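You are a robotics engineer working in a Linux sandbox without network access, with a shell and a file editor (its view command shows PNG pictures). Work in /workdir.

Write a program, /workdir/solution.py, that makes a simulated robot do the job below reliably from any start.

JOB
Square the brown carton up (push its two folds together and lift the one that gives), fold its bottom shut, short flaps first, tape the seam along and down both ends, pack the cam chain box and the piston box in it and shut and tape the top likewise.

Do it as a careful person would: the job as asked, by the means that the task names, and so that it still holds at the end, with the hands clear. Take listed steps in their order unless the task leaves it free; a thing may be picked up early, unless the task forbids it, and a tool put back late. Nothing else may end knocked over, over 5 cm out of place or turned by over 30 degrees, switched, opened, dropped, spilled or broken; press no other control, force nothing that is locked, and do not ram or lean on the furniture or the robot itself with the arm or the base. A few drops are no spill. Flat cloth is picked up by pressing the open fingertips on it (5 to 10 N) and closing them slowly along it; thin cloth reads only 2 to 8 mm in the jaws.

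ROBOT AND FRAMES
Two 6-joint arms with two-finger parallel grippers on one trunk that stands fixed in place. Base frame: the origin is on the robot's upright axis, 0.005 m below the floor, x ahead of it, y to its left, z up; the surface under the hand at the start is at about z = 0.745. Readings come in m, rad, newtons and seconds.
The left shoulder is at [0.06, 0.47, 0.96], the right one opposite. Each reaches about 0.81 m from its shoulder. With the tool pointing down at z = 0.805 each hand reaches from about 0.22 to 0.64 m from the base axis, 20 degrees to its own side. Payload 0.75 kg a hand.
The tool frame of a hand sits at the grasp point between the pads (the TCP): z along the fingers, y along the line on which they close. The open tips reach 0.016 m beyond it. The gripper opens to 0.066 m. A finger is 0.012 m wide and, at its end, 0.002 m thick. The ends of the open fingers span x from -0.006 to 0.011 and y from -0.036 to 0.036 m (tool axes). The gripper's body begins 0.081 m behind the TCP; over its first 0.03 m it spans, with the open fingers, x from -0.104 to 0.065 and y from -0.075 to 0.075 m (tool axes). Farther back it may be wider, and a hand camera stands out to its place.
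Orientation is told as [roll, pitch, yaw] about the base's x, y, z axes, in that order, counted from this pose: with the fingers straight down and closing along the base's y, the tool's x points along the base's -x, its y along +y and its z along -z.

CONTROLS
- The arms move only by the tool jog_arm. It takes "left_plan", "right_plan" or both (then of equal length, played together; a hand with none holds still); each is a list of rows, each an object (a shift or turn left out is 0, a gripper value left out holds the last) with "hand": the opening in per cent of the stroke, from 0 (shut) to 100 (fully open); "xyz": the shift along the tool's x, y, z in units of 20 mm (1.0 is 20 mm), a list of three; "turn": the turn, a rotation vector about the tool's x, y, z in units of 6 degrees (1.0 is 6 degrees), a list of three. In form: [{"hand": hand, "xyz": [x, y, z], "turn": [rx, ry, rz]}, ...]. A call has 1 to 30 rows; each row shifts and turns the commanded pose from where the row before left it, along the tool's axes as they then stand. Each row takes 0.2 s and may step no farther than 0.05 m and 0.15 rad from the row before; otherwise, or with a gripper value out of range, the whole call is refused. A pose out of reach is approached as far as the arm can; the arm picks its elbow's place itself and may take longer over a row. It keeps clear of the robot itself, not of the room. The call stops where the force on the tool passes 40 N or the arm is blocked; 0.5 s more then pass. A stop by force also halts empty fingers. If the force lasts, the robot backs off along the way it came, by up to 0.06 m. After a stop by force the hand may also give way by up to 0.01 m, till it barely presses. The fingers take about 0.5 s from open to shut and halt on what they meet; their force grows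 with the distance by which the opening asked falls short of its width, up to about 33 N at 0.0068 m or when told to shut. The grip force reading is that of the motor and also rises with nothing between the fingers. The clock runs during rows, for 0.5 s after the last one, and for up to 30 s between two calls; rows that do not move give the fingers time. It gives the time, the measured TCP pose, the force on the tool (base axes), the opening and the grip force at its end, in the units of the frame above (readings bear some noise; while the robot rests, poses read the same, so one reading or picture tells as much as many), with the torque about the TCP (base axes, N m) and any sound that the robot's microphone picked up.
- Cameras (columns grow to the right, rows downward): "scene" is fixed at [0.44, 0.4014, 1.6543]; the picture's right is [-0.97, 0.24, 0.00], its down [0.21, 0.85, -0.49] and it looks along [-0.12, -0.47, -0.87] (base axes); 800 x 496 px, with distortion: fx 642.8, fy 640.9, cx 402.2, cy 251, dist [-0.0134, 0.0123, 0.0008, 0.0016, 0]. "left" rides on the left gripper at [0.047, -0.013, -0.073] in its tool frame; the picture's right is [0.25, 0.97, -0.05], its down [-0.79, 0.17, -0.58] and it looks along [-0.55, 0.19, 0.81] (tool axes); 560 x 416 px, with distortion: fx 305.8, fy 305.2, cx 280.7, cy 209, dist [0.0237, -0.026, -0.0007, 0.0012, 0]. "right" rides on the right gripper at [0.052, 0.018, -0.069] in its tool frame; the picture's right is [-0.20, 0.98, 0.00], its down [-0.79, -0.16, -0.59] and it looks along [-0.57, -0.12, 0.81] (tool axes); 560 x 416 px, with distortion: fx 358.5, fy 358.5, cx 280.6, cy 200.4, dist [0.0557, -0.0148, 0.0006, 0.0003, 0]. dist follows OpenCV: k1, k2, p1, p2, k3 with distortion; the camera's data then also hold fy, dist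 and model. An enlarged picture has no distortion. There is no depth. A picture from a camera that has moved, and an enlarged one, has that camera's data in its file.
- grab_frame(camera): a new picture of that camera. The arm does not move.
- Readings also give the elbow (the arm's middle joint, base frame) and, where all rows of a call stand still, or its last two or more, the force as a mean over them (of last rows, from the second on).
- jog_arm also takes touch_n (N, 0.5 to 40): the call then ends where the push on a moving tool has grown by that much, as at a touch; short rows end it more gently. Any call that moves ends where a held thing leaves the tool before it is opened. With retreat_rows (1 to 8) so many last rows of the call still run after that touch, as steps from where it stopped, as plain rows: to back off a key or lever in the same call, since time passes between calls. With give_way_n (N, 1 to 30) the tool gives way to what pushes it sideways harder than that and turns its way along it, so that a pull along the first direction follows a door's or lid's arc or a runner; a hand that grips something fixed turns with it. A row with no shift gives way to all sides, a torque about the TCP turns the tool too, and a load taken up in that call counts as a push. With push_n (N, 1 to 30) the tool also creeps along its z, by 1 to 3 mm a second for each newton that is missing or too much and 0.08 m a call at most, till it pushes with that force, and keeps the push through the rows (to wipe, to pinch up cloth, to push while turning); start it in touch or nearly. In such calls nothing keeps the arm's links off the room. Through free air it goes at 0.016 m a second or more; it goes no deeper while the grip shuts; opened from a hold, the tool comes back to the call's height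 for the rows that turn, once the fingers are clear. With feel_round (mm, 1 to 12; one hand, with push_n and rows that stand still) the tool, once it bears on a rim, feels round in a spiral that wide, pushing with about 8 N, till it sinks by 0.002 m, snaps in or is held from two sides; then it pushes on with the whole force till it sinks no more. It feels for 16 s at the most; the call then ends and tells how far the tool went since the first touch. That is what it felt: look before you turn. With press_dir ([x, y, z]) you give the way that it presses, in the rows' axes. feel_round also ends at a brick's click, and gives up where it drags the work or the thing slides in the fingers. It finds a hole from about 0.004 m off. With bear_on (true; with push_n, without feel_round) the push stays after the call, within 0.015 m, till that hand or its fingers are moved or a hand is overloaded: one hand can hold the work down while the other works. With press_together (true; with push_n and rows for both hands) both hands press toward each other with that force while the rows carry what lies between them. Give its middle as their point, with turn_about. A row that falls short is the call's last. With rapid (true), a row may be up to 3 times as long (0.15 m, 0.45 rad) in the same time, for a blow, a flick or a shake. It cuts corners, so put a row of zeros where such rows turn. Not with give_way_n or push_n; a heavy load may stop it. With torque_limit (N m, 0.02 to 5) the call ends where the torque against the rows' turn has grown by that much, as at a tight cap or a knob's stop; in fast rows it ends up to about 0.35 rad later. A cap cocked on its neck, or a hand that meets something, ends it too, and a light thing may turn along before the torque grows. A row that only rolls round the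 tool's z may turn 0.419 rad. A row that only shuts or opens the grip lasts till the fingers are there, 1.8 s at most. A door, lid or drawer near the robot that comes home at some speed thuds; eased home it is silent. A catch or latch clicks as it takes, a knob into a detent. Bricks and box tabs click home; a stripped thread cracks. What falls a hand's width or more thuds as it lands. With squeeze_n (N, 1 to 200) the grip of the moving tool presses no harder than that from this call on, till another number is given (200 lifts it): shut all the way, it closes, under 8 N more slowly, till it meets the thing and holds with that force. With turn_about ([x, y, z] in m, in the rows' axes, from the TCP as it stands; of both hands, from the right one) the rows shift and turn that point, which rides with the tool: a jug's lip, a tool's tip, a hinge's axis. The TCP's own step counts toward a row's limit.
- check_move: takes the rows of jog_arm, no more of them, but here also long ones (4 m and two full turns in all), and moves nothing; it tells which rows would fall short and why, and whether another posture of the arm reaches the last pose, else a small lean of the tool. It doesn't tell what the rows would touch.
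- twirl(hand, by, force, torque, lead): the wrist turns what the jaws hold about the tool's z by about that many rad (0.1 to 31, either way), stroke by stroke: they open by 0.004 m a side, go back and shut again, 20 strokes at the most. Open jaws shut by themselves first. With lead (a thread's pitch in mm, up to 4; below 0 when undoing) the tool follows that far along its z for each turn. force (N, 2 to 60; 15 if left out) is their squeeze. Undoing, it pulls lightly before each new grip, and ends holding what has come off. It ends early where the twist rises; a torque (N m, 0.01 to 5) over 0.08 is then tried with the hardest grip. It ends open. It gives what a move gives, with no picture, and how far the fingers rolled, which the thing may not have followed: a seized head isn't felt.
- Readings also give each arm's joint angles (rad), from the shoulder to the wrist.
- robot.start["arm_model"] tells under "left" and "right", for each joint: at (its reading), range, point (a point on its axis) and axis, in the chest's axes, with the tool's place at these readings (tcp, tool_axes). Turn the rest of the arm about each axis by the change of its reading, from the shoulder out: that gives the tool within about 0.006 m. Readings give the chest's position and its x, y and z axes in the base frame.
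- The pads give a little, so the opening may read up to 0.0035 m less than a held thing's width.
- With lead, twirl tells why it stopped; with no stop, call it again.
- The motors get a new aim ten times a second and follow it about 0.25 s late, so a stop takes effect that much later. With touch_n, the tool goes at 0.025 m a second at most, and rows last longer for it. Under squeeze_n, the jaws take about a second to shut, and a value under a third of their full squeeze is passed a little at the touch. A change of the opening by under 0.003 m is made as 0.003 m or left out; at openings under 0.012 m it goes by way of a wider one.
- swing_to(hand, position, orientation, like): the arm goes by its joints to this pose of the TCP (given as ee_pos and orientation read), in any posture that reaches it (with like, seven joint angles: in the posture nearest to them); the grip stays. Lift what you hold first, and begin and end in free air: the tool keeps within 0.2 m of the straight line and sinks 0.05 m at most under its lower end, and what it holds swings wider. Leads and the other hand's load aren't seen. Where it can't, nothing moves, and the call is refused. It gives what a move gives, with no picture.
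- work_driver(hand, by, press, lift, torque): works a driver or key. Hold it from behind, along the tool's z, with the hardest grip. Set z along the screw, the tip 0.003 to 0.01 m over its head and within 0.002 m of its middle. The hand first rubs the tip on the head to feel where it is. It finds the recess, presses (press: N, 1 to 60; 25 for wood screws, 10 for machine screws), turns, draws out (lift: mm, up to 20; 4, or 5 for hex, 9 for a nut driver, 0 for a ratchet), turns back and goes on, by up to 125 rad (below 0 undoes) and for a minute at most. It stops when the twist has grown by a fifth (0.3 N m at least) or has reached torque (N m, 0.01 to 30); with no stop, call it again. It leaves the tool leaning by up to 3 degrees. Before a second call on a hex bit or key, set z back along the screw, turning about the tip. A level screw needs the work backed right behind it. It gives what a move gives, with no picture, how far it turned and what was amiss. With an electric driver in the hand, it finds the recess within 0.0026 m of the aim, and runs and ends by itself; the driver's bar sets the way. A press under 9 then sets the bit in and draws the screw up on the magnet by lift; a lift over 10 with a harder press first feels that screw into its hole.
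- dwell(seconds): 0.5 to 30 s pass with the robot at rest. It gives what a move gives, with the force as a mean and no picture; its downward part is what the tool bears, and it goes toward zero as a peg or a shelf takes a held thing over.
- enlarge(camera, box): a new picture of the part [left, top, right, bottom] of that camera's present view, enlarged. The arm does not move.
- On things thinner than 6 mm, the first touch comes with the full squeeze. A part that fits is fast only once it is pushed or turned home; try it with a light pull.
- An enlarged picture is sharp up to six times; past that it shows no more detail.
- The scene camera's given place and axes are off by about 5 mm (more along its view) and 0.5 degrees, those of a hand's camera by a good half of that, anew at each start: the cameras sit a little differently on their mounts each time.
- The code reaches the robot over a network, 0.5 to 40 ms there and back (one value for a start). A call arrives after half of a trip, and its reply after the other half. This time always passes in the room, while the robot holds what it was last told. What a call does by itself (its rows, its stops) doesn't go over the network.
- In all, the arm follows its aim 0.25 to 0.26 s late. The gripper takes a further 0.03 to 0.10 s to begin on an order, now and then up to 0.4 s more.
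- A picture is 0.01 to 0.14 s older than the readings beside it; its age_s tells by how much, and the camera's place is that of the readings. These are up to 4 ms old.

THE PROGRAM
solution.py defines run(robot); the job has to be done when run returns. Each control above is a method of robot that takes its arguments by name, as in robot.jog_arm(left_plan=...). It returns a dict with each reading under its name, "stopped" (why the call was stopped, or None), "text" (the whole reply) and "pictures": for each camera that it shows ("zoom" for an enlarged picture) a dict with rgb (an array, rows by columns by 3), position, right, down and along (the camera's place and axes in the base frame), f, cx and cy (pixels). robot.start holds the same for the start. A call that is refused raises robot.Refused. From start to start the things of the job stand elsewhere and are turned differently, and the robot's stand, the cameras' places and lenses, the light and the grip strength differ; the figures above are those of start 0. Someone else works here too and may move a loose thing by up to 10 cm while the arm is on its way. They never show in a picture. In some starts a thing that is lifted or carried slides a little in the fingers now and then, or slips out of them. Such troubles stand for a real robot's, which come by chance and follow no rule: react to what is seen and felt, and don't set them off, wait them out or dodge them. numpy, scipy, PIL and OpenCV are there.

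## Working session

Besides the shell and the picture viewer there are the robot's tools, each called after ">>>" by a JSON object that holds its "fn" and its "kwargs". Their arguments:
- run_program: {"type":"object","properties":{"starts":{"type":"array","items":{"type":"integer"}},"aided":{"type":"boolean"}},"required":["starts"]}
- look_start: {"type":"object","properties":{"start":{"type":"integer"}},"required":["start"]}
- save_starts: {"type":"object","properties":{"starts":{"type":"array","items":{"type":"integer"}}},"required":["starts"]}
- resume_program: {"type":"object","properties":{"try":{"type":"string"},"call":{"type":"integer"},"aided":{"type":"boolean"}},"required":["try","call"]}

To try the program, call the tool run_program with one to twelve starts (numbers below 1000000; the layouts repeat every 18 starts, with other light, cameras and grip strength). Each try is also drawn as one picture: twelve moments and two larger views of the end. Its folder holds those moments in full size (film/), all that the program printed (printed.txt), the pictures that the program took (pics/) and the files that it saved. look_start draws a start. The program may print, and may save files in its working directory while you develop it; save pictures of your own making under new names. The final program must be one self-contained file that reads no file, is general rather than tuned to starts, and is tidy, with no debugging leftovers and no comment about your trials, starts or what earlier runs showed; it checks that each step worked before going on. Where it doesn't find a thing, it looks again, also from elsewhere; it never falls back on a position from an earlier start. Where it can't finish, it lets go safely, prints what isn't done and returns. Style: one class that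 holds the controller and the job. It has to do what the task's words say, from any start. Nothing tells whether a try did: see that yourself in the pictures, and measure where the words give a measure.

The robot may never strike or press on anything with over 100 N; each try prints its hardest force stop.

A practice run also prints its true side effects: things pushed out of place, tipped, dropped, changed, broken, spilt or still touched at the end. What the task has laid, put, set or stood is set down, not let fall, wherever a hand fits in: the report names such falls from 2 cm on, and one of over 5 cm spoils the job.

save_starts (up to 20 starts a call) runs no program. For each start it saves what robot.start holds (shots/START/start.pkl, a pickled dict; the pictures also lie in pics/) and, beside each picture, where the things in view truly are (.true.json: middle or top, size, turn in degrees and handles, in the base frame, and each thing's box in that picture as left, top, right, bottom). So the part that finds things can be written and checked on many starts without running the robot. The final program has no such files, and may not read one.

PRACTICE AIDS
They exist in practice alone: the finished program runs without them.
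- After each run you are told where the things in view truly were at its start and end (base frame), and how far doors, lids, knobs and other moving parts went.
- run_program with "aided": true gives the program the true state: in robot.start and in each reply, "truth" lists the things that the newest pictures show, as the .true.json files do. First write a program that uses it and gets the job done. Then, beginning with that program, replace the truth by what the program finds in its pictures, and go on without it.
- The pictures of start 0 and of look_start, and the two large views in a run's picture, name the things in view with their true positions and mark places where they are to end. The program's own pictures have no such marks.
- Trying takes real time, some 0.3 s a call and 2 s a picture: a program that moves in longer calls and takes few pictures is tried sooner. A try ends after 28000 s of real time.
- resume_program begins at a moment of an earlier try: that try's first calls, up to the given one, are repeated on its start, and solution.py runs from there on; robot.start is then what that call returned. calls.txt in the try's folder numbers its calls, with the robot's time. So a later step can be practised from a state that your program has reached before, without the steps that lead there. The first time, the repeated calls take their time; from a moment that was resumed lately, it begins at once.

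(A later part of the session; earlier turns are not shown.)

```bash
cd /workdir; cat parts/10_motion.py; sed -n 236,250p parts/30_job.py
```

```text
class CartonPacker:
    """The controller of both arms, their cameras, and the job."""

    def __init__(self, robot):
        self.robot = robot
        self.reply = robot.start
        self.sounds = ""
        self.offset = {hand: np.zeros(6) for hand in HANDS}  # true joint angles less their readings
        self.base = dict(DRAWN_BASE)  # the true poses of the shoulders
        self.goal = {hand: self.joints(hand) for hand in HANDS}  # where the joints are meant to be
        self.trend = {hand: np.zeros(6) for hand in HANDS}  # which way each joint last went
        self.command = {hand: self.read_pose(hand) for hand in HANDS}
        self.load = {hand: (0, np.zeros(3)) for hand in HANDS}  # mass held and its place in the tool's axes
        self.held = {hand: np.zeros((0, 4)) for hand in HANDS}  # balls that cover what is held
        self.carried = {}  # for a hand that holds a thing: its name, where it was and the way that it was taken
        self.blocks = {"deck": DECK}  # what the arms keep clear of
        self.random = np.random.default_rng(0)
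        self.table = self.taken = None  # its height, and points on it where nothing can be set down
        self.packed, self.taped = set(), set()
        self.bench_x = None  # how far ahead of the robot the carton is worked on
        self.middle = self.u = self.v = self.posture = None  # the carton
        self.corner = 2  # the angle between its walls, in degrees
        self.folds = np.zeros((2, 4))  # how far its flaps are folded: first the end that faces up or the robot
        self.doubts = []  # other states (posture, corner, folds) that a step may have left it in
        self.gun_home = self.gun_in_hand = None
        self.miss = np.zeros(3)  # how far the roller lands from where it is aimed
        self.mount = {}  # each camera's pose on what carries it
        for camera, picture in robot.start["pictures"].items():
            position, rotation = self.read_pose(camera) if camera in HANDS else ORIGIN
            self.mount[camera] = (picture["position"] - position) @ rotation, rotation.T @ frame(vec(*picture["along"]), picture["right"])

    # ------------------------------------------------------------------------------ readings
    def listen(self, reply):
        self.sounds += " ".join(line for line in reply["text"].splitlines() if "heard" in line)
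        return reply

    def take_reply(self, reply):
        self.reply = self.listen(reply)

    def read_pose(self, hand):
        rotation = Rotation.from_euler("xyz", self.reply[hand + "_orientation"]).as_matrix() @ TOOL_DOWN
        return np.array(self.reply[hand + "_ee_pos"]), rotation

    def joints(self, hand):
        """The true joint angles; their rounded readings are refined by the finer reading of the pose."""
        q = np.delete(self.reply[hand + "_joint angles"], 2) * JOINT_SIGN[hand]
        read, model, slope = self.read_pose(hand), forward(DRAWN_BASE[hand], q), jacobian(DRAWN_BASE[hand], q)
        error = np.r_[read[0] - model[0], rotvec(read[1] @ model[1].T)]
        return q + np.linalg.solve(slope.T @ slope + 1e-3 * np.eye(6), slope.T @ error) + self.offset[hand]

    def pose(self, hand):
        return forward(self.base[hand], self.joints(hand))

    def aim(self, hand):
        return forward(self.base[hand], self.goal[hand])

    def tip(self, hand):
        position, rotation = self.pose(hand)
        return position + rotation @ FINGERTIP

    def lag(self, hand):
        """How far the hand is held off its aim."""
        return self.pose(hand)[0] - self.aim(hand)[0]

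    def force(self, hand):
        return norm(self.reply[hand + "_wrist_force"])

    def opening(self, hand):
        return self.reply[hand + "_opening"]

    # ------------------------------------------------------------------------------ motion
    def order(self, hand, q):
        """The joint angles to ask for so that the arm comes to rest at q in spite of friction and weight."""
        self.trend[hand] = np.clip(self.trend[hand] + (q - self.goal[hand]) / 0.001, -1, 1)
        self.goal[hand] = q
        mass, place = self.load[hand]
        weight = -9.81 * mass * Z
        own = weight_torque(self.base[hand], q)
        carried = jacobian(self.base[hand], q).T @ np.r_[weight, np.cross(forward(self.base[hand], q)[1] @ place, weight)]
        friction = JOINT_FRICTION + LOAD_FRICTION * abs(own + carried) / JOINT_STIFFNESS
        return q - self.offset[hand] + friction * self.trend[hand] - JOINT_SAG * own - carried / JOINT_STIFFNESS

    def swing(self, hand, q):
        """Goes to q by the joints. This also fixes the commanded pose that later rows count from."""
        before = self.goal[hand]
        asked = self.order(hand, q)
        position, rotation = forward(DRAWN_BASE[hand], asked)
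        try:
            reply = self.robot.swing_to(
                hand=hand, position=position.tolist(), like=np.insert(asked * JOINT_SIGN[hand], 2, 0).tolist(),
                orientation=Rotation.from_matrix(rotation @ TOOL_DOWN).as_euler("xyz").tolist())
        except self.robot.Refused:
            self.goal[hand] = before
            return False
        self.command[hand] = position, rotation
        self.take_reply(reply)
        return not reply["stopped"]

    def anchor(self, hands=HANDS):
        """Makes the place where the hands are their aim."""
        for hand in hands:
            self.goal[hand], self.trend[hand] = self.joints(hand), np.zeros(6)
            self.command[hand] = self.read_pose(hand)
            self.swing(hand, self.goal[hand])

    def play(self, paths, grip=None):
        """Runs the hands together along equally long lists of joint angles."""
        rows = {hand: [] for hand in paths}
        for stage in zip(*paths.values()):
            targets = {hand: forward(DRAWN_BASE[hand], self.order(hand, q)) for hand, q in zip(paths, stage)}
            count = max(steps_between(self.command[hand], targets[hand], 0.048, 0.145) for hand in paths)
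            for hand in paths:
                for position, rotation in between(self.command[hand], targets[hand], count):
                    last, axes = self.command[hand]
                    rows[hand].append({"xyz": (axes.T @ (position - last) / 0.02).tolist(),
                                       "turn": (rotvec(axes.T @ rotation) / (6 * DEG)).tolist()})
                    self.command[hand] = position, rotation
        if grip is not None:
            for plan in rows.values():
                plan[0]["hand"] = grip
        short = set()
        for first in range(0, max(map(len, rows.values())), 30):
            self.take_reply(self.robot.jog_arm(**{hand + "_plan": rows[hand][first:first + 30] for hand in paths}))
            reason = self.reply["stopped"]
            if reason:
                self.anchor()
                raise RuntimeError(f"a move was stopped ({reason})")
            short |= {hand for hand in paths if f"{hand} hand out of reach" in self.reply["text"]}
        for hand in sorted(short):  # later rows would count from where these fell short
            if not self.swing(hand, self.goal[hand]):
                self.goal[hand] = self.joints(hand)
                self.command[hand] = forward(DRAWN_BASE[hand], self.order(hand, self.goal[hand]))

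    def postures(self, hand, pose):
        """The sets of joint angles within the joints' ranges that give this pose."""
        low, high = JOINT_LOW + self.offset[hand] + 0.02, JOINT_HIGH + self.offset[hand] - 0.02
        return [q for q in inverse(self.base[hand], pose) if (q > low).all() and (q < high).all()]

    def follow(self, hand, q, poses):
        """The joint angles that lead from q through closely spaced poses, or None if there are none."""
        path = []
        for pose in poses:
            near = [option for option in self.postures(hand, pose) if abs(option - q).max() < 0.8]
            if not near:
                return None
            q = near[0]
            path.append(q)
        return path

    def entries(self, hand, way, bend=0):
        """The postures from which the hand can go through all these poses, with its wrist bent at least so much."""
        poses = way[:1] + [pose for a, b in zip(way, way[1:]) for pose in between(a, b, steps_between(a, b, 0.02, 0.1))]
        paths = filter(None, (self.follow(hand, q, poses) for q in self.postures(hand, way[0])))
        return [path[0] for path in paths if all(abs(q[4]) >= bend for q in path)]

    def best_way(self, hand, ways):
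        """The first of these ways that the hand can go without stretching its arm, else the one that stretches it least.

        The joints' friction makes a stretched arm trip its force stop, and rows fall short where the wrist is
        nearly straight. Gives None if the hand can go none.
        """
        def stretch(way):
            return max(EASY_REACH, *(norm(position - WRIST_TO_TCP * rotation[:, 2] - SHOULDER[hand]) for position, rotation in way))

        return next((way for way in sorted(ways, key=stretch) if self.entries(hand, way, bend=0.13)), None)

    def move(self, ways, step=0.02, turn=0.1, grip=None):
        """Moves one hand or both along straight lines through equally long lists of poses."""
        poses = {hand: [self.aim(hand)] for hand in ways}
        for stage in zip(*ways.values()):
            count = max(steps_between(poses[hand][-1], pose, step, turn) for hand, pose in zip(ways, stage))
            for hand, pose in zip(ways, stage):
                poses[hand] += between(poses[hand][-1], pose, count)
        paths = {hand: self.follow(hand, self.goal[hand], poses[hand][1:]) for hand in ways}
        if any(path is None for path in paths.values()):
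            raise RuntimeError("a move leads out of reach")
        self.play(paths, grip)

    def move_to(self, hand, *poses, **how):
        self.move({hand: poses}, **how)

    def move_by(self, hand, shift, **how):
        self.move_to(hand, shifted(self.aim(hand), shift), **how)

    def press_down(self, hands, lag, most=0.034):
        """Lowers the hands till each presses firmly or is held back by so much by what it rests on."""
        firm = {hand: min(self.reply[hand + "_wrist_force"][2] + 7, 18) for hand in hands}
        held = {hand: self.lag(hand)[2] + lag for hand in hands}
        for _ in range(int(most / 0.002)):
            free = [hand for hand in hands if self.lag(hand)[2] < held[hand] and self.reply[hand + "_wrist_force"][2] < firm[hand]]
            if not free:
                return
            self.move({hand: [shifted(self.aim(hand), -0.002 * Z)] for hand in free})
        raise RuntimeError("there is nothing under the fingers")

    def ease_down(self, hand, pose):
        """Lowers the hand bit by bit, and stops if it lands on anything too soon."""
        for step in between(self.aim(hand), pose, steps_between(self.aim(hand), pose, 0.012, 0.1)):
            self.move_to(hand, step)
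            if self.lag(hand)[2] > 0.008:
                raise RuntimeError(f"the {hand} hand has landed on something")

    def grip(self, hand, percent, squeeze=200):
        self.take_reply(self.robot.jog_arm(**{hand + "_plan": [{"hand": percent}] + [{}] * 5}, squeeze_n=squeeze))

    def dwell(self, seconds):
        self.take_reply(self.robot.dwell(seconds=seconds))

    # ------------------------------------------------------------------------------ paths through free air
    def arm_balls(self, hand, q):
        """Balls that cover what is held, the gripper and, in the last seven, the forearm."""
        (position, rotation), points, _ = chain(self.base[hand], q)
        tool = np.vstack([self.held[hand], gripper_balls(self.opening(hand))])
        forearm = points[2] + np.outer(np.linspace(0, 0.85, 7), points[3] - points[2])
        return np.vstack([np.c_[position + tool[:, :3] @ rotation.T, tool[:, 3]], np.c_[forearm, np.full(7, 0.04)]])

    def clearances(self, hand, q, other_arm):
        """The arm's distance from each block, from the other arm, from itself and, ball by ball, from the table's clutter."""
        balls = self.arm_balls(hand, q)
        tool = balls[:-7]
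        gaps = [block_distance(balls, block).min() for block in self.blocks.values()]
        for mine, theirs in ((balls, other_arm), (tool[:-2], balls[-7:-1])):
            gaps.append((norm(mine[:, None, :3] - theirs[:, :3]) - mine[:, None, 3] - theirs[:, 3]).min())
        gaps.append((norm(level(tool[:, :3] - SHOULDER[hand])) - tool[:, 3]).min() - 0.07)
        if self.taken is not None:
            beside, above = self.taken.query(level(tool[:, :3]))[0], np.maximum(tool[:, 2] - self.table - CLUTTER_HEIGHT, 0)
            gaps += list(np.hypot(beside, above) - tool[:, 3])
        return np.array(gaps)

    def plan(self, hand, end, margin=0.025):
        """Joint angles between which straight moves lead to the end without touching anything, or None."""
        start, other_arm = self.goal[hand], self.arm_balls(OTHER[hand], self.goal[OTHER[hand]])
        ends = [(q, self.clearances(hand, q, other_arm)) for q in (start, end)]

        def free(q):  # near an end that is itself close to something, less than the margin will do
            needed = np.min([gaps - 0.004 + 0.03 * abs(q - near).max() for near, gaps in ends], axis=0)
            return (self.clearances(hand, q, other_arm) >= np.minimum(needed, margin)).all()

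        def linked(a, b):
            shares = self.random.permutation(np.linspace(0, 1, int(abs(b - a).max() / 0.05) + 2))
            return all(free(a + (b - a) * share) for share in shares)

        def raised(q, spread):
            q = q - vec(0, 0.3, 0.1, 0, 0, 0) * self.random.uniform(0, 2) + self.random.normal(0, spread, 6)
            return np.clip(q, JOINT_LOW + vec(0.2, 0.2, 0.5, 0.2, 0.2, 0.2), JOINT_HIGH - 0.2)

        if linked(start, end):
            return [end]
        for spread in np.linspace(0.05, 0.8, 400):
            a, b = raised(start, spread), raised(end, spread)
            if free(a) and free(b) and linked(start, a) and linked(b, end) and linked(a, b):
                return [a, end] if linked(a, end) else [b, end] if linked(start, b) else [a, b, end]
        return None

    def travel(self, hand, way, grip=None, wrist=0):
        """Goes through free air to the first pose of a way; wrist, if given, is the sign of the wrist's bend."""
        options = [q for q in self.entries(hand, way) if q[4] * wrist >= 0]
        options.sort(key=lambda q: abs(q - self.goal[hand]).sum() + 0.3 * abs(q[3:]).sum())
        corners = next(filter(None, (self.plan(hand, q) for q in options)), None)
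        if corners is None:
            raise RuntimeError(f"the {hand} hand has no way to {way[0][0].round(2)}")
        path = [self.goal[hand]]
        for corner in corners:
            for q in np.linspace(path[-1], corner, int(abs(corner - path[-1]).max()) + 2)[1:]:
                if q[4] * path[-1][4] < 0 or min(abs(q[4]), abs(path[-1][4])) < 0.2:  # rows can't cross a straight wrist
                    self.play({hand: path[1:]})
                    self.swing(hand, q)
                    path = [self.goal[hand]]
                change = abs(q - path[-1])
                path += list(np.linspace(path[-1], q, int(np.ceil(max(change[:3].sum() / 0.09, change[3:].sum() / 0.13))) + 1)[1:])
        self.play({hand: path[1:]})
        if norm(self.lag(hand)) > 0.006 or abs(self.joints(hand) - self.goal[hand]).max() > 0.04:
            self.swing(hand, self.goal[hand])
        if abs(self.joints(hand) - self.goal[hand]).max() > 0.06:
            self.anchor([hand])
            raise RuntimeError(f"the {hand} hand did not get where it should")
        if grip is not None:
            self.grip(hand, grip)

        return vec(self.bench_x, np.interp(self.bench_x, BENCH_X, (-0.088, -0.072)), 0), np.interp(self.bench_x, BENCH_X, (-50.5, -47)) * DEG

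    def turn_place(self):
        return vec(self.bench_x + 0.015, 0, 0), -90 * DEG

    def is_at(self, place, yaw, slack):
        return norm(level(self.middle - place)) < slack and abs(wrap(heading(self.u) - yaw)) * HALF_LENGTH < slack

    def clamp_and_move(self, clamp, stations, force):
        """Takes the carton's ends between the open hands, which squares it, goes through the stations and lets go.

        clamp(hand, station) gives the pose in which the hand touches its end and the way that it presses.
        """
        ways = {}
        for hand in ("right", "left"):
```

```bash
cd /workdir; head -5 runs/100_start118/calls.txt | cut -c1-300; cat dev.py
```

```text
1 0.0 s grab_frame
2 0.8 s swing_to
3 1.5 s swing_to
4 7.7 s jog_arm
5 10.6 s jog_arm
"""Dev subclass: truth, logs, resume."""
import sys,os,glob,pickle,traceback,copy,time,re
from final import *
import final
np.set_printoptions(precision=4,suppress=True,linewidth=200)
A=vec; D=DEG
fm=lambda v,n=0:'('+' '.join(f'{x:.{n}f}' for x in v).replace('-0 ','0 ')+')'
def loadall(f):
    f=open(f,'rb'); o=[]
    while True:
        try: o.append(pickle.load(f))
        except EOFError: return o
def true_carton(TT):
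    L,Rr=TT['brown carton left wall'],TT['brown carton right wall']; l,r=A(*L['centre']),A(*Rr['centre'])
    return (l+r)/2,unit(r-l),-unit(A(*L['axis'])),min(L['time'],Rr['time'])
def tblock(t): return A(*t['centre']),rot(Z*t['yaw']*D),A(*t['size'])/2
def stack(): return [f.name for f in traceback.extract_stack()]
LOCAL=('robot','reply','DRY','n','stop','verbose','giveup','fails','skip')
class Spy:
    def __init__(s,robot,c): s._r,s._c=robot,c; s.start,s.Refused=robot.start,robot.Refused
    def __getattr__(s,n):
        def f(**k): r=getattr(s._r,n)(**k); s._c.jot(r); return r
        return f
class Stop(Exception): pass
class Dev(CartonPacker):
    stage=0; sub=(); skip=(); gauge=np.zeros(3); prev={}; inmove=False; snd=''; verbose=(); stop=None; giveup=3; fails=0; line=''
    def __init__(s,robot,**opt):
        sys.stdout=open('log.txt','w',buffering=1); s.DRY='dry' in os.getcwd(); s.start=int(os.getcwd().split('start')[-1]); s.TT={}; s.n=0; s.low={}
        if s.DRY: robot.c=s
        if robot.start['time_s']==0: s.pics0=robot.start['pictures']; super().__init__(Spy(robot,s)); s.jot(robot.start)
        elif s.DRY: super().__init__(robot); s.__dict__.update(robot.state); s.skip=s.sub
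        else:
            for d in sorted(glob.glob(f'/workdir/runs/*start{s.start}/marks.pkl'))[::-1]:
                m=[t for t in loadall(d) if abs(robot.start['time_s']-t['reply']['time_s'])<3 and max(abs(A(*robot.start[h+'_ee_pos'])-t['reply'][h+'_ee_pos']).max() for h in HANDS)<.006]
                if m: break
            else: raise KeyError('no state')
            sp=Spy(robot,s); sp.start=dict(robot.start,pictures=pickle.load(open(d.replace('marks','start'),'rb'))); super().__init__(sp); s.__dict__.update(m[-1]); s.skip=s.sub; print('from',d.split('/')[-2])
        if isinstance(s.taken,np.ndarray): s.taken=KDTree(level(s.taken))
        s.__dict__.pop('pics0',0); pickle.dump(s.robot.start['pictures'],open('start.pkl','wb')); s.__dict__.update(opt)
    def jot(s,r):
        for t in r.get('truth',[]): s.TT[t['name']]=dict(t,time=r.get('time_s',s.reply['time_s']))
    def listen(s,r): s.snd+=''.join(l for l in r['text'].splitlines() if 'heard' in l); return super().listen(r)
    def take_reply(s,r):
        super().take_reply(r)
        if s.DRY: s.sounds+='rip snap'
        for h,why,m,a in re.findall(r'(left|right) hand out of reach.*?\(row \d+: (.*?); short by ([\d.]+) m and ([\d.]+)',r['text']):
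            f=[f for f in traceback.extract_stack() if 'final' in f.filename and f.name[:4] not in('move','play','take','trav','<lam')][-1]; s.line+=f' SHORT:{h[0]}:{f.name}{f.lineno}:{why.split()[-1]}:{float(m)*1e3:.0f}:{float(a):.2f}'
    def T(s,name): return next((t for n,t in s.TT.items() if n.endswith(name)),None)
    def dump(s): return dict({k:copy.deepcopy(v) for k,v in s.__dict__.items() if k not in LOCAL},reply={a:b for a,b in s.reply.items() if a not in('pictures','truth')})
    def heard(s): o=s.snd.replace('heard:','').replace(' ','').replace('rip','r').replace(',',''); s.snd=''; return o
    def mark(s,tag):
        s.dwell(.5); low=' '.join(f'{k}:{v*1e3:.0f}' for k,v in s.low.items() if v<.006); s.low={}
        pickle.dump(s.dump(),open('marks.pkl','ab'))
        print('MARK',tag,f"@{s.reply['time_s']}@",s.change(),s.line,s.heard(),low and 'LOW '+low); s.line=''
        if tag==s.stop: raise Stop
    def state(s):
        if s.DRY or 'brown carton right wall' not in s.TT or 'brown carton left wall' not in s.TT: return ''
        g=lambda n:(lambda t:f"{t['now']:.0f}" if t else '-')(s.TT.get('brown carton '+n))
        return f"w{g('left wall')} "+' '.join(k[0]+'['+' '.join(g(f'{n} {k} flap') for n in ('left','right','front','back'))+']' for k in ('bottom','top'))
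    def change(s):
        a=re.findall(r'w\S+|.\[.*?\]',s.state().replace('-0 ','0 ').replace('-0]','0]')); o=[x for x in a if x not in getattr(s,'was',[])]; s.was=a; return ' '.join(o)
    def show(s,tag='',hands=HANDS):
        if not s.DRY: print(' ',tag,' '.join(h[0]+fm(s.lag(h)@np.c_[s.u,s.v,Z]*1e3)+fm(s.reply[h+'_wrist_force'])+'N' for h in hands),s.change(),s.heard())
    def play(s,paths,grip=None):
        for st in zip(*paths.values()) if s.DRY else ():
            q=dict(s.goal,**dict(zip(paths,st)))
            for h in paths:
                dq=q[h]-s.prev.get(h,q[h]); s.prev[h]=q[h]; (tcp,R),pts,ax=chain(s.base[h],q[h]); G=weight_torque(s.base[h],q[h])+jacobian(s.base[h],q[h]).T@A(0,0,-9.81*s.load[h][0],0,0,0)
                tau=np.clip(dq/.001,-1,1)*(A(.4,1.3,1.25,.1,.3,.1)+.19*abs(G))*(1-.22*np.sign(dq*G)); k=f'{h[0]}.F'+'tm'[s.inmove]
                if dq[2]<0 or q[h][2]>1.3: s.low[k]=min(s.low.get(k,9),(40-norm(np.linalg.solve(np.hstack([np.cross(ax,pts[3]-pts),ax])[:3,:3],tau[:3])))/1e3)
                for k,g in zip([*s.blocks,'arm','fore','column'],s.clearances(h,q[h],s.arm_balls(OTHER[h],q[OTHER[h]]))):
                    if k not in ('carton','table','left clutter') and not(k in('gun',*BOXES) and {'take_gun','put_gun_back','pick_box','park_box'}&set(stack())): k=h[0]+'.'+k.split()[0]; s.low[k]=min(s.low.get(k,9),g)
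        super().play(paths,grip)
    def move(s,ways,**kw):
        s.inmove=True
        try: super().move(ways,**kw)
        finally: s.inmove=False
        if set(s.verbose)&set(stack()):
            f=[f for f in traceback.extract_stack() if not f.name.startswith('move')][-1]; s.show(f'{f.lineno}'+(s.gun_state() if s.load['right'][0] and not s.DRY else ''),tuple(ways))
    def travel(s,h,way,**kw):
        if s.DRY and not s.entries(h,way):
            for p in way[::1+len(way)//8]: sys.stderr.write(f"{fm(p[0]*1e3)} {norm(p[0]-.2*p[1][:,2]-SHOULDER[h]):.3f} {' '.join(fm(q[3:]/D) for q in inverse(s.base[h],p))}\n")
        super().travel(h,way,**kw)
    def pic(s,v,name):
        if not s.DRY: cv2.imwrite(f'v{s.n:02d}_{name}.png',v.rgb[...,::-1]); s.n+=1
    def view_from(s,cam,picture):
        v=super().view_from(cam,picture)
        if not s.DRY and picture is not s.robot.start['pictures']['scene']:
            pickle.dump((dict(vars(v),**{k:cv2.imencode('.png',getattr(v,k),(16,1))[1] for k in ('rgb','filled','clear')}),s.dump(),stack()[-12:]),open('views.pkl','ab'))
        return v
    def true_pose(s,name):
        if name!='carton': t=s.T(name); return t and (A(*t['centre']),t['yaw']*D)
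        if 'brown carton right wall' in s.TT and 'brown carton left wall' in s.TT: m,u,_,_=true_carton(s.TT); return m,heading(u)
    def err(s,name):
        t=s.true_pose(name); m,a=(s.middle,heading(s.u)) if name=='carton' else (s.blocks[name][0],heading(s.blocks[name][1][:,0]))
        return fm([*(m-t[0]-s.gauge)*1e3,wrap(2*(a-t[1]))/2/D]) if t else ''
    def match(s,name,*a,**k):
        r=super().match(name,*a,**k); s.line+=f' {name[:3]}{r[1]*100:.0f}'; return r
    def note(s,name,*a,**k):
        ok=super().note(name,*a,**k)
        if ok: s.line+=s.err(name)+(fm([s.corner,*s.folds[0]]) if name=='carton' and s.corner>5 else '')
        return ok
    def take_stock(s,*a):
        t=time.process_time(); super().take_stock(*a); s.line+=f' x{s.bench_x*1e3:.0f} z{s.table*1e3:.0f} {time.process_time()-t:.0f}s'
        if s.true_pose('carton'): s.gauge=s.middle-s.true_pose('carton')[0]
    def note_grip(s,V):
        f=super().note_grip(V); H=s.gun_in_hand; s.line+=f' {f*100:.0f}'+s.gun_state()+s.heard()
        if s.T('gun'):
            T=s.true_grasp(); e=H[0]+H[1]@ROLLER-T[0]-T[1]@ROLLER
            if abs(e).max()>.007: s.line+='E'+fm(e*1e3)
        return f
    def tape_shows(s,V): r=super().tape_shows(V); s.line+=' tape'+fm(r*100); return r
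    def attempt(s,action,*a,**kw):
        def f():
            try: action(*a,**kw)
            except (RuntimeError,s.robot.Refused) as e:
                if 'withdraw' in stack() and 'reach' in str(e): raise
                if s.DRY: raise Exception(e) from e
                print('FAIL',[f'{f.name}:{f.lineno}' for f in traceback.extract_tb(e.__traceback__) if 'final' in f.filename and f.name[:4] not in('move','<lam')],s.line,end=' '); s.line=''; s.middle is None or s.show(); s.fails+=1
                s.pic(s.snap('scene'),'fail')
                if s.fails>=s.giveup: print(e); s.pic(s.snap('left'),'l'); s.pic(s.snap('right'),'r'); raise Stop
                raise
        return super().attempt(f)
    def stages(s):
        def wrapped(i,action,tag):
            def f(): s.carried.update(s.stash); s.stash={}; s.stage=i; s.sub=s.skip; action(); s.sub=s.skip=(); s.mark(tag)
            return f
        return [[(w,d,wrapped(i,a,NAMES[i] if a==S[-1][2] else w.split()[0])) for w,d,a in S] for i,S in enumerate(super().stages())][s.stage:]
    def run(s):
        s.stash,s.carried=s.carried,{}
        try: super().run(); s.mark('end')
        except Stop: pass
    def true_grasp(s):
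        G=s.T('gun'); p,R=s.pose('right'); g=(A(*G['centre'])+s.gauge-p)@R; d=(A(*G['centre'])-G['handles'][0])@R; z=unit(np.cross(d,-Y)); x=rot(z*-np.arctan2(.0175,.094))@unit(d)
        return g,np.column_stack([x,np.cross(z,x),z])
    def gun_state(s):
        G=s.T('gun')
        if not G: return ''
        p,R=s.pose('right'); c,Rg=composed((p,R),s.true_grasp()); m,u,t,_=true_carton(s.TT); u=unit(level(u)); r=c+Rg@ROLLER-m-s.gauge; dd=(A(*G['centre'])-G['handles'][0])@R
        d,w=np.arctan2(-dd[1],np.hypot(dd[0],dd[2]))/D-10.5,np.arctan2(dd[2],dd[0])/D
        return fm(A(r@u,r@np.cross(Z,u),r[2]-HALF_HEIGHT)*1e3)+(f'd{d:.0f}s{w:.0f}' if max(abs(d),abs(w))>5 else '')
NAMES='survey square up1 short1 tape1 side up2 packC packP short2 tape2'.split()
def substep(n):
    def f(s,*a):
        if n in s.skip: s.skip=tuple(x for x in s.skip if x!=n); return
        getattr(CartonPacker,n)(s,*a)
        if 'clear_hands' not in stack(): s.sub+=(n,); s.mark(n)
    setattr(Dev,n,f)
for n in ('open_folds','fold_long_flaps','take_gun','tape_seam','put_gun_back'): substep(n)
class Dry(Dev):
    """kinematics only"""
    def press_down(s,*a,**k): pass
    def find_grip(s): pass
    def tip(s,h): return super().tip('left')+.408*s.u if h=='right' and sys._getframe(1).f_code.co_name=='open_folds' and 'angle' in sys._getframe(1).f_locals else super().tip(h)
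    def confirm(s,*a): pass
    def note(s,*a,**k): return True
    def is_packed(s,n): s.views_of('carton'); s.flip=not getattr(s,'flip',0); return not s.flip
    def tape_shows(s,V): return np.ones(1)
    def look(s,h,*a):
        r=super().look(h,*a)
        if not r: s.low['nolook.'+h[0]]=0
        return r
    def view_from(s,*a): return None
    def close_up(s,*a): return None
    def opening(s,h): return {'pick_box':.051,'take_gun':.022}.get(sys._getframe(1).f_code.co_name) or (h in s.carried and (.022 if h=='right' else .051)) or super().opening(h)
def start(robot,cls=Dev,**opt): return (Dry if 'dry' in os.getcwd() else cls)(robot,**opt)
```

```bash
cd /workdir; cat parts/00_head.py; cat parts/15_cameras.py
```

```text
"""Squares up a flat carton, shuts and tapes its bottom, packs two boxes and shuts and tapes its top.

Lengths are in metres. A pose is a pair (position, rotation matrix) in the base frame. The carton's
level axes are u (along its seam, toward the robot's right) and v (across it, away from the robot).
A step that fails raises RuntimeError.
"""
import functools
import itertools
from types import SimpleNamespace

import cv2
import numpy as np
from scipy import sparse
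from scipy.spatial import KDTree
from scipy.spatial.transform import Rotation

X, Y, Z = np.eye(3)
DEG = np.pi / 180
ORIGIN = np.zeros(3), np.eye(3)

# The robot
HANDS = ("left", "right")
SIDE = {"left": 1, "right": -1}
OTHER = {"left": "right", "right": "left"}
SHOULDER = {hand: np.array([0.06, 0.47 * SIDE[hand], 0.96]) for hand in HANDS}
DRAWN_BASE = {hand: (SHOULDER[hand], np.eye(3)) for hand in HANDS}  # as the readings have it
JOINT_SIGN = {"left": np.array([-1, 1, 1, -1, 1, -1]), "right": np.ones(6)}
JOINT_LOW = np.array([-3.054, -1.815, 0.035, -3.054, -1.8326, -3.054])
JOINT_HIGH = np.array([3.054, 1.2217, 3.1067, 3.054, 2.199, 3.054])
UPPER_ARM = np.array([0.0595, 0, 0.3])
FOREARM = 0.3
WRIST_TO_TCP = 0.1997
EASY_REACH = 0.55  # from the shoulder to the wrist
JOINT_FRICTION = np.array([3.6, 10.8, 5.9, 3.5, 4.8, 5]) * 1e-3  # rad by which an unloaded joint stops short
LOAD_FRICTION = 0.2  # the share of its load that a joint loses to friction
JOINT_SAG = np.array([0, 3.5, 1.95, 9.7, 5.7, 8.6]) * 1e-3  # rad per N m of the arm's own weight
JOINT_STIFFNESS = np.array([123, 135, 200, 30, 68, 25])  # N m per rad
TOOL_DOWN = np.diag([-1.0, 1, -1])
FINGERTIP = np.array([0.003, 0, 0.016])
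FINGER_ROOM = np.array([0, 0.02, 0.1])  # what the open fingers need round a box
FINGER_CORNERS = np.array([(-5, -1, 18), (10, -1, 18), (-5, 4, 18), (10, 4, 18),
                           (-31, -2, -56), (29, -2, -56), (-31, 20, -56), (29, 20, -56)]) * 1e-3
DECK = (np.array([0, 0, 0.81]), np.eye(3), np.array([0.185, 0.6, 0.025]))

# What the self-calibration expects: the spread of the joints' offsets, of their play, of the arms' bases and the cameras' mounts
OFFSET_SPREAD = np.array([15, 12, 8, 50, 15, 30]) * 1e-3
PLAY_SPREAD = np.array([1, 1, 1.5, 3, 2, 3]) * 1e-3
BASE_SPREAD = np.repeat((0.0015, 0.004), 3)
MOUNT_SPREAD = {"left": (0.003, 0.005), "right": (0.003, 0.005), "scene": (0.01, 0.01)}
SURVEY = {  # a camera's place, its roll in degrees and the sign of the wrist's bend: postures that tell the offsets apart
    "left": [(0.4, 0.1, 1.05, -90, 1), (0.2, 0.1, 0.95, 180, 1), (0.4, 0, 1.15, 90, 1), (0.2, 0.4, 1.05, 90, 1),
             (0.3, 0.3, 1.05, 90, 1), (0.3, 0.3, 1.05, -90, -1), (0.3, 0.3, 1.3, -90, -1)],
    "right": [(0.2, 0.1, 1.05, -90, 1), (0.4, -0.3, 1.15, 180, 1), (0.4, -0.4, 1.05, 180, 1), (0.2, -0.6, 0.95, 180, 1),
              (0.4, -0.4, 1.15, 0, 1), (0.2, 0.1, 1.05, -90, -1), (0.4, -0.4, 1.15, 0, -1)]}

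TRIES = 4  # of each stage of the job
FOUND = 0.5  # the share of a thing's outline that must lie on edges in the pictures

# The carton, measured from the middle of its walls
HALF_LENGTH, HALF_WIDTH, HALF_HEIGHT = 0.1235, 0.0885, 0.0535
LONG_WALL, SHORT_WALL, FLAP = 0.24, 0.17, 0.086
CARD, FLAP_REACH = 0.0035, 0.137
HINGES = 0.0505, 0.047  # of the long flaps and of the short ones
BENCH_X = 0.34, 0.395  # how far ahead of the robot it is shut, at least and at most
OUTERMOST = np.array([  # for each of the two: how far the carton and the hands reach out from there, and how high
    [(156, -422, 151), (190, -350, 120), (212, -300, 78), (145, -270, 0), (145, 0, 0), (145, 190, 0), (193, 193, 137)],
    [(188, -409, 93), (287, -367, 187), (231, -279, 50), (145, -270, 0), (145, 0, 0), (145, 190, 0), (193, 193, 137)]]) * 1e-3
MIDDLE_HEIGHT = {"lying": HALF_WIDTH, "bottom up": FLAP_REACH, "top up": HALF_HEIGHT}

# The tape gun, in its own axes: x from the handle to the nose, z up from the plate that it lies on
GUN_HALF = np.array([0.1535, 0.0625, 0.029])
GUN_GRIP = np.array([-0.048, -0.0175, -0.003])
GUN_TOE = np.array([0.146, -0.058, -0.029])
GUN_IN_TOOL = np.diag([1.0, -1, -1])
ROLL = np.array([0.0365, 0.009, 0])
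ROLLER = np.array([0.1412, -0.0505, 0])
ROLL_RADIUS, HUB_RADIUS, ROLLER_RADIUS, TAPE_HALF = 0.054, 0.0377, 0.012, 0.024
HANDLE, HANDLE_HALF = np.array([-0.088, -0.0175, -0.001]), np.array([0.0655, 0.011, 0.017])

# The other things: the boxes' sizes and colours, and the half sizes of the leaflet's face and how far it leans back
BOXES = {"cam chain box": (np.array([0.106, 0.05, 0.027]), "red"), "piston box": (np.array([0.072, 0.052, 0.05]), "blue")}
LEAFLET_HALF, LEAFLET_LEAN = np.array([0.001, 0.21, 0.15]), 30
CLUTTER_HEIGHT = 0.07  # of whatever else is seen to stand on the table


# ---------------------------------------------------------------------------------- geometry
def vec(*values):
    return np.array(values, float)


def norm(a):
    return np.linalg.norm(a, axis=-1)


def unit(a):
    return a / np.linalg.norm(a, axis=-1, keepdims=True)


def rot(vector):
    """The rotation matrix of a rotation vector."""
    return cv2.Rodrigues(np.asarray(vector, float))[0]


def rotvec(matrix):
    return Rotation.from_matrix(matrix).as_rotvec()


def wrap(angle):
    return (angle + np.pi) % (2 * np.pi) - np.pi


def level(a):
    return a * vec(1, 1, 0)


def heading(a):
    return np.arctan2(a[1], a[0])


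def toward(a, b, degrees):
    """The direction a, turned by so many degrees toward the direction b at right angles to it."""
    return a * np.cos(degrees * DEG) + b * np.sin(degrees * DEG)


def frame(z, x):
    """The rotation with this z axis whose x axis is nearest to x."""
    z = unit(z)
    y = unit(np.cross(z, x))
    return np.column_stack([np.cross(y, z), y, z])


def tip_at(point, rotation):
    """The tool pose that has the fingertips at this point."""
    return point - rotation @ FINGERTIP, rotation


def composed(outer, inner):
    """A pose that is given in the axes of another, in the axes in which that one is given."""
    return outer[0] + outer[1] @ inner[0], outer[1] @ inner[1]


def nudged(pose, change):
    """The pose after a shift along its own axes and a turn about them, given as six numbers."""
    return composed(pose, (change[:3], rot(change[3:6])))


def shifted(pose, shift):
    return pose[0] + shift, pose[1]


def between(a, b, count):
    """So many evenly spaced poses after a, the last one being b."""
    turn = rotvec(b[1] @ a[1].T)
    return [(a[0] + (b[0] - a[0]) * t, rot(turn * t) @ a[1]) for t in np.arange(1, count + 1) / count]


def steps_between(a, b, step, turn):
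    return int(max(norm(b[0] - a[0]) / step, norm(rotvec(b[1] @ a[1].T)) / turn) - 1e-6) + 1


def block_distance(balls, block):
    """How far each ball (x, y, z, radius) is from a block (middle, rotation, half sizes)."""
    middle, rotation, half = block
    out = abs((balls[:, :3] - middle) @ rotation) - half
    return norm(np.maximum(out, 0)) + np.minimum(out.max(1), 0) - balls[:, 3]


def distance(points, block):
    """How far the nearest of the points is from a block."""
    return block_distance(np.c_[points, np.zeros(len(points))], block).min()


# ---------------------------------------------------------------------------------- arm model
def chain(base, q):
    """The tool's pose, and a point and the axis of every joint, for an arm whose shoulder has the pose base."""
    shoulder, turn = base[0], base[1] @ rot(Z * q[0])
    upper = turn @ rot(Y * q[1])
    elbow = shoulder + upper @ UPPER_ARM
    fore = upper @ rot(Y * q[2])
    wrist = elbow + FOREARM * fore[:, 2]
    rolled = fore @ rot(Z * q[3])
    tool = rolled @ rot(Y * q[4]) @ rot(Z * q[5])
    points = np.array([shoulder, shoulder, elbow, wrist, wrist, wrist])
    axes = np.array([turn[:, 2], turn[:, 1], turn[:, 1], fore[:, 2], rolled[:, 1], tool[:, 2]])
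    return (wrist + WRIST_TO_TCP * tool[:, 2], tool), points, axes


def forward(base, q):
    return chain(base, q)[0]


def jacobian(base, q):
    (tcp, _), points, axes = chain(base, q)
    return np.hstack([np.cross(axes, tcp - points), axes]).T


def inverse(base, pose):
    """The joint angles that give this pose with the elbow up: one set for each way of the wrist."""
    wrist = (pose[0] - WRIST_TO_TCP * pose[1][:, 2] - base[0]) @ base[1]
    upper, crook = norm(UPPER_ARM), np.arctan2(UPPER_ARM[0], UPPER_ARM[2])
    cosine = (wrist @ wrist - upper ** 2 - FOREARM ** 2) / (2 * upper * FOREARM)
    if abs(cosine) > 0.99:
        return []
    bend = np.arccos(cosine)
    q1, q3 = heading(wrist), bend + crook
    q2 = np.arctan2(norm(wrist[:2]), wrist[2]) - np.arctan2(FOREARM * np.sin(bend), upper + FOREARM * cosine) - crook
    rest = (base[1] @ rot(Z * q1) @ rot(Y * (q2 + q3))).T @ pose[1]
    q4, q5, q6 = heading(rest[:, 2]), np.arccos(np.clip(rest[2, 2], -1, 1)), np.arctan2(rest[2, 1], -rest[2, 0])
    return [vec(q1, q2, q3, q4, q5, q6), vec(q1, q2, q3, wrap(q4 + np.pi), -q5, wrap(q6 + np.pi))]


def weight_torque(base, q):
    """The torque that the arm's own weight puts on each joint."""
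    (_, tool), points, axes = chain(base, q)
    shoulder, elbow, wrist = points[1:4]
    masses = vec(0, 0.8, 0.32, 0.41, 0.115, 0.6)
    places = np.array([shoulder, shoulder + 0.69 * (elbow - shoulder), elbow + 0.35 * (wrist - elbow),
                       elbow + 0.84 * (wrist - elbow), wrist + 0.047 * tool[:, 2], wrist + tool @ vec(-0.025, 0, 0.11)])
    moments = np.array([masses[j:] @ (places[j:] - points[j]) for j in range(6)])
    return (axes * np.cross(moments, -9.81 * Z)).sum(1)


def pressing(base, pose, force, point=FINGERTIP):
    """The aim with which the soft arm, held at this pose, presses with this force at a point of the tool."""
    give = np.zeros(6)
    for q in inverse(base, pose)[:1]:
        slope = jacobian(base, q)
        give = slope @ (slope.T @ np.r_[force, np.cross(pose[1] @ point, force)] / JOINT_STIFFNESS)
    return pose[0] + give[:3], rot(give[3:]) @ pose[1]


def gripper_balls(opening):
    """Balls (x, y, z, radius) in the tool's axes that cover the gripper and its cameras."""
    finger = [(-0.001, 0.001, 0.014, 0.002), (0.007, 0.001, 0.014, 0.002), (-0.003, 0.002, 0.003, 0.005),
              (0.007, 0.002, 0.003, 0.005), (-0.007, 0.004, -0.012, 0.007), (0.008, 0.004, -0.012, 0.007),
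              (-0.013, 0.006, -0.03, 0.009), (0.011, 0.006, -0.03, 0.009), (-0.019, 0.009, -0.052, 0.012),
              (0.017, 0.009, -0.052, 0.012), (0, 0.009, -0.07, 0.02)]
    balls = [(x, side * (opening / 2 + y), z, r) for side in (-1, 1) for x, y, z, r in finger]
    balls += [(x, y, -0.096, 0.016) for x in (-0.008, 0.008) for y in np.linspace(-0.062, 0.062, 7)]
    balls += [(-0.02, 0, -0.108, 0.031), (-0.094, 0, -0.112, 0.031), (-0.06, 0, -0.125, 0.016),
              (0.05, -0.012, -0.071, 0.016), (0.05, 0.012, -0.071, 0.016), (0, 0, -0.15, 0.032), (0, 0, -0.2, 0.04)]
    return np.array(balls)


    # ------------------------------------------------------------------------------ cameras
    def snap(self, camera):
        return self.view_from(camera, self.listen(self.robot.grab_frame(camera=camera))["pictures"][camera])

    def close_up(self, point, radius):
        """The scene camera's enlarged view of what lies within this radius of a point."""
        whole = self.view_from("scene", self.robot.start["pictures"]["scene"])
        pixel, depth = project(whole, point)
        size = vec(*whole.clear.shape[::-1])
        half = np.minimum(radius * whole.focal / depth, size / 2)
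        box = np.clip(pixel, half, size - half) + np.outer((-1, 1), half)
        return self.view_from("scene", self.listen(self.robot.enlarge(camera="scene", box=box.astype(int).ravel().tolist()))["pictures"]["zoom"])

    def view_from(self, camera, picture):
        """The picture freed of distortion, with the joints' readings at this moment."""
        lens = np.array([[picture["f"], 0, picture["cx"]], [0, picture.get("fy", picture["f"]), picture["cy"]], [0, 0, 1]])
        view = SimpleNamespace(camera=camera, focal=lens.diagonal()[:2], centre=lens[:2, 2], edges=None, near=0.33,
                               readings={hand: self.joints(hand) - self.offset[hand] for hand in HANDS})
        view.rgb, view.filled = (cv2.undistort(layer, lens, vec(*picture.get("dist", np.zeros(5))))
                                 for layer in (picture["rgb"], np.full(picture["rgb"].shape[:2], 255, np.uint8)))
        self.locate(view)
        self.mask_arms(view)
        return view

    def locate(self, view, play=0):
        """Works out where the view's camera truly was."""
        camera = view.camera
        carrier = forward(self.base[camera], view.readings[camera] + self.offset[camera] + play) if camera in HANDS else ORIGIN
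        view.eye, view.axes = composed(carrier, self.mount[camera])

    def mask_arms(self, view):
        """Marks the pixels that no part of the arms hides."""
        view.clear = view.filled // 255
        for hand in HANDS:
            q = view.readings[hand] + self.offset[hand]
            (position, rotation), (_, shoulder, elbow, *_), _ = chain(self.base[hand], q)
            balls = np.vstack([self.arm_balls(hand, q)[-7 if hand == view.camera else len(self.held[hand]):],
                               np.c_[np.linspace(shoulder - 0.08 * Z, elbow, 8), np.full(8, 0.045)]])
            for pixel, depth, radius in zip(*project(view, balls[:, :3]), balls[:, 3] + 0.008):
                if depth > radius + 0.03:
                    cv2.circle(view.clear, pixel.astype(int).tolist(), int(view.focal[0] * radius / depth), 0, -1)
            for side in (-1, 1):
                pixels, depth = project(view, position + (FINGER_CORNERS + self.opening(hand) / 2 * Y) * vec(1, side, 1) @ rotation.T)
                if depth.min() > 0:
                    cv2.fillConvexPoly(view.clear, cv2.convexHull(pixels.astype("i4")), 0)
        view.clear = cv2.erode(view.clear, np.ones((7, 7)), borderValue=0)

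    def look(self, hand, eye, target, rolls=range(0, 360, 30), wrist=0):
        """Takes the hand's camera to a place and faces the target. Gives a list of that view, empty if there is no way."""
        along, (place, axes) = unit(target - eye), self.mount[hand]
        other_arm, options = self.arm_balls(OTHER[hand], self.goal[OTHER[hand]]), []
        for roll in rolls:
            rotation = frame(along, np.cross(along, Z)) @ rot(Z * roll * DEG) @ rot(-X * 5 * DEG) @ axes.T  # above the fingers
            options += [q for q in self.postures(hand, (eye - rotation @ place, rotation))
                        if q[4] * wrist >= 0 and abs(q[4]) > 0.25 and q[2] > 0.75 and self.clearances(hand, q, other_arm).min() > 0.02]
        if not options:
            return []
        easiest = min(options, key=lambda q: abs(q - self.goal[hand]).sum())
        self.travel(hand, [forward(self.base[hand], easiest)], wrist=easiest[4])
        if hand in self.carried or self.opening(hand) > 0.06:
            self.dwell(0.5)
        else:
            self.grip(hand, 100)
        return [self.snap(hand)]

    def overview(self, hand):
        """Views from above of the hand's half of the table."""
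        stations = {"left": ((0.48, 0.42), (0.22, 0.2), (0, -0.1)), "right": ((-0.55, -0.55), (-0.3, -0.2))}[hand]
        return [view for y, target in stations for view in self.look(hand, vec(0.32, y, 1.2), vec(0.42, target, 0.75))]

    def rest(self, hand):
        """Takes the hand up and out to its own side."""
        self.travel(hand, [(vec(0.3, 0.6 * SIDE[hand], 1.1), frame(toward(-Z, X, 20), -X))], wrist=1)

    def calibrate(self, views):
        """Finds the joints' offsets and the cameras' mounts with which all views agree on where things are.

        This is a bundle adjustment. Gives the points that it used.
        """
        points, sightings = match_features(views)
        if len(points) < 60:
            raise RuntimeError("the cameras see too little to calibrate the arms")
        seen_in, point = sightings[:, :2].T.astype(int)
        flat = np.array([(pixel - views[i].centre) / views[i].focal for i, pixel in zip(seen_in, sightings[:, 2:])])
        spreads = {camera: np.repeat(spread, 3) for camera, spread in MOUNT_SPREAD.items()} | dict.fromkeys(range(len(views)), PLAY_SPREAD)
        for hand in HANDS:
            spreads[hand, "offset"], spreads[hand, "base"] = OFFSET_SPREAD, BASE_SPREAD
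        slot, prior = {key: k for k, key in enumerate(spreads)}, np.concatenate(list(spreads.values())) ** -2.0
        change, offset, base, mount = np.zeros((len(slot), 6)), self.offset, self.base, self.mount
        for tolerance in np.maximum(0.05 * 0.75 ** np.arange(24), 0.002):
            effect = np.zeros((len(views), 6, len(slot), 6))  # of the unknowns on the place and turn of each view
            for i, view in enumerate(views):
                self.locate(view, change[slot[i]])
                effect[i, :, slot[view.camera]] = np.kron(np.eye(2), view.axes)
                if view.camera in HANDS:
                    _, pivots, axes = chain(self.base[view.camera], view.readings[view.camera] + self.offset[view.camera])
                    effect[i, :, slot[i]] = effect[i, :, slot[view.camera, "offset"]] = np.c_[np.cross(axes, view.eye - pivots), axes].T
                    effect[i, :, slot[view.camera, "base"]] = np.eye(6) + np.kron([[0, 1], [0, 0]], skew(pivots[0] - view.eye))
            axes = np.array([view.axes for view in views])[seen_in]
            sight = points[point] - np.array([view.eye for view in views])[seen_in]
            local = np.einsum("nji,nj->ni", axes, sight)
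            depth = np.maximum(local[:, 2:], 0.05)
            error = local[:, :2] / depth - flat
            weight = (tolerance ** 2 + (error ** 2).sum(1, keepdims=True)) ** -0.5
            by_point = (axes[:, :, :2] - axes[:, :, 2:] * (local[:, :2] / depth)[:, None]).swapaxes(1, 2) * (weight / depth)[:, None]
            by_rest = np.concatenate([-by_point, by_point @ skew(sight)], 2) @ effect.reshape(len(views), 6, -1)[seen_in]
            rest = np.concatenate([by_rest, (error * weight)[..., None]], 2)
            sums = np.zeros((len(points), 3, 3 + rest.shape[2]))
            np.add.at(sums, point, by_point.swapaxes(1, 2) @ np.concatenate([by_point, rest], 2))
            follows = np.linalg.solve(sums[..., :3] + 10 * np.eye(3), sums[..., 3:])  # the points are eliminated first
            rest = (rest - by_point @ follows[point]).reshape(-1, rest.shape[2])
            normal = rest.T @ rest
            step = -np.linalg.solve(normal[:-1, :-1] + np.diag(prior), normal[:-1, -1] + prior * change.ravel())
            points, change = points - follows @ np.r_[step, 1], change + step.reshape(-1, 6)
            self.offset = {hand: offset[hand] + change[slot[hand, "offset"]] for hand in HANDS}
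            self.base = {hand: nudged(base[hand], change[slot[hand, "base"]]) for hand in HANDS}
            self.mount = {camera: nudged(mount[camera], change[slot[camera]]) for camera in mount}
        if np.median(norm(error)) > 0.003:
            raise RuntimeError("the cameras' views do not agree")
        return points[np.bincount(point, norm(error) < 0.003) >= 3]
```

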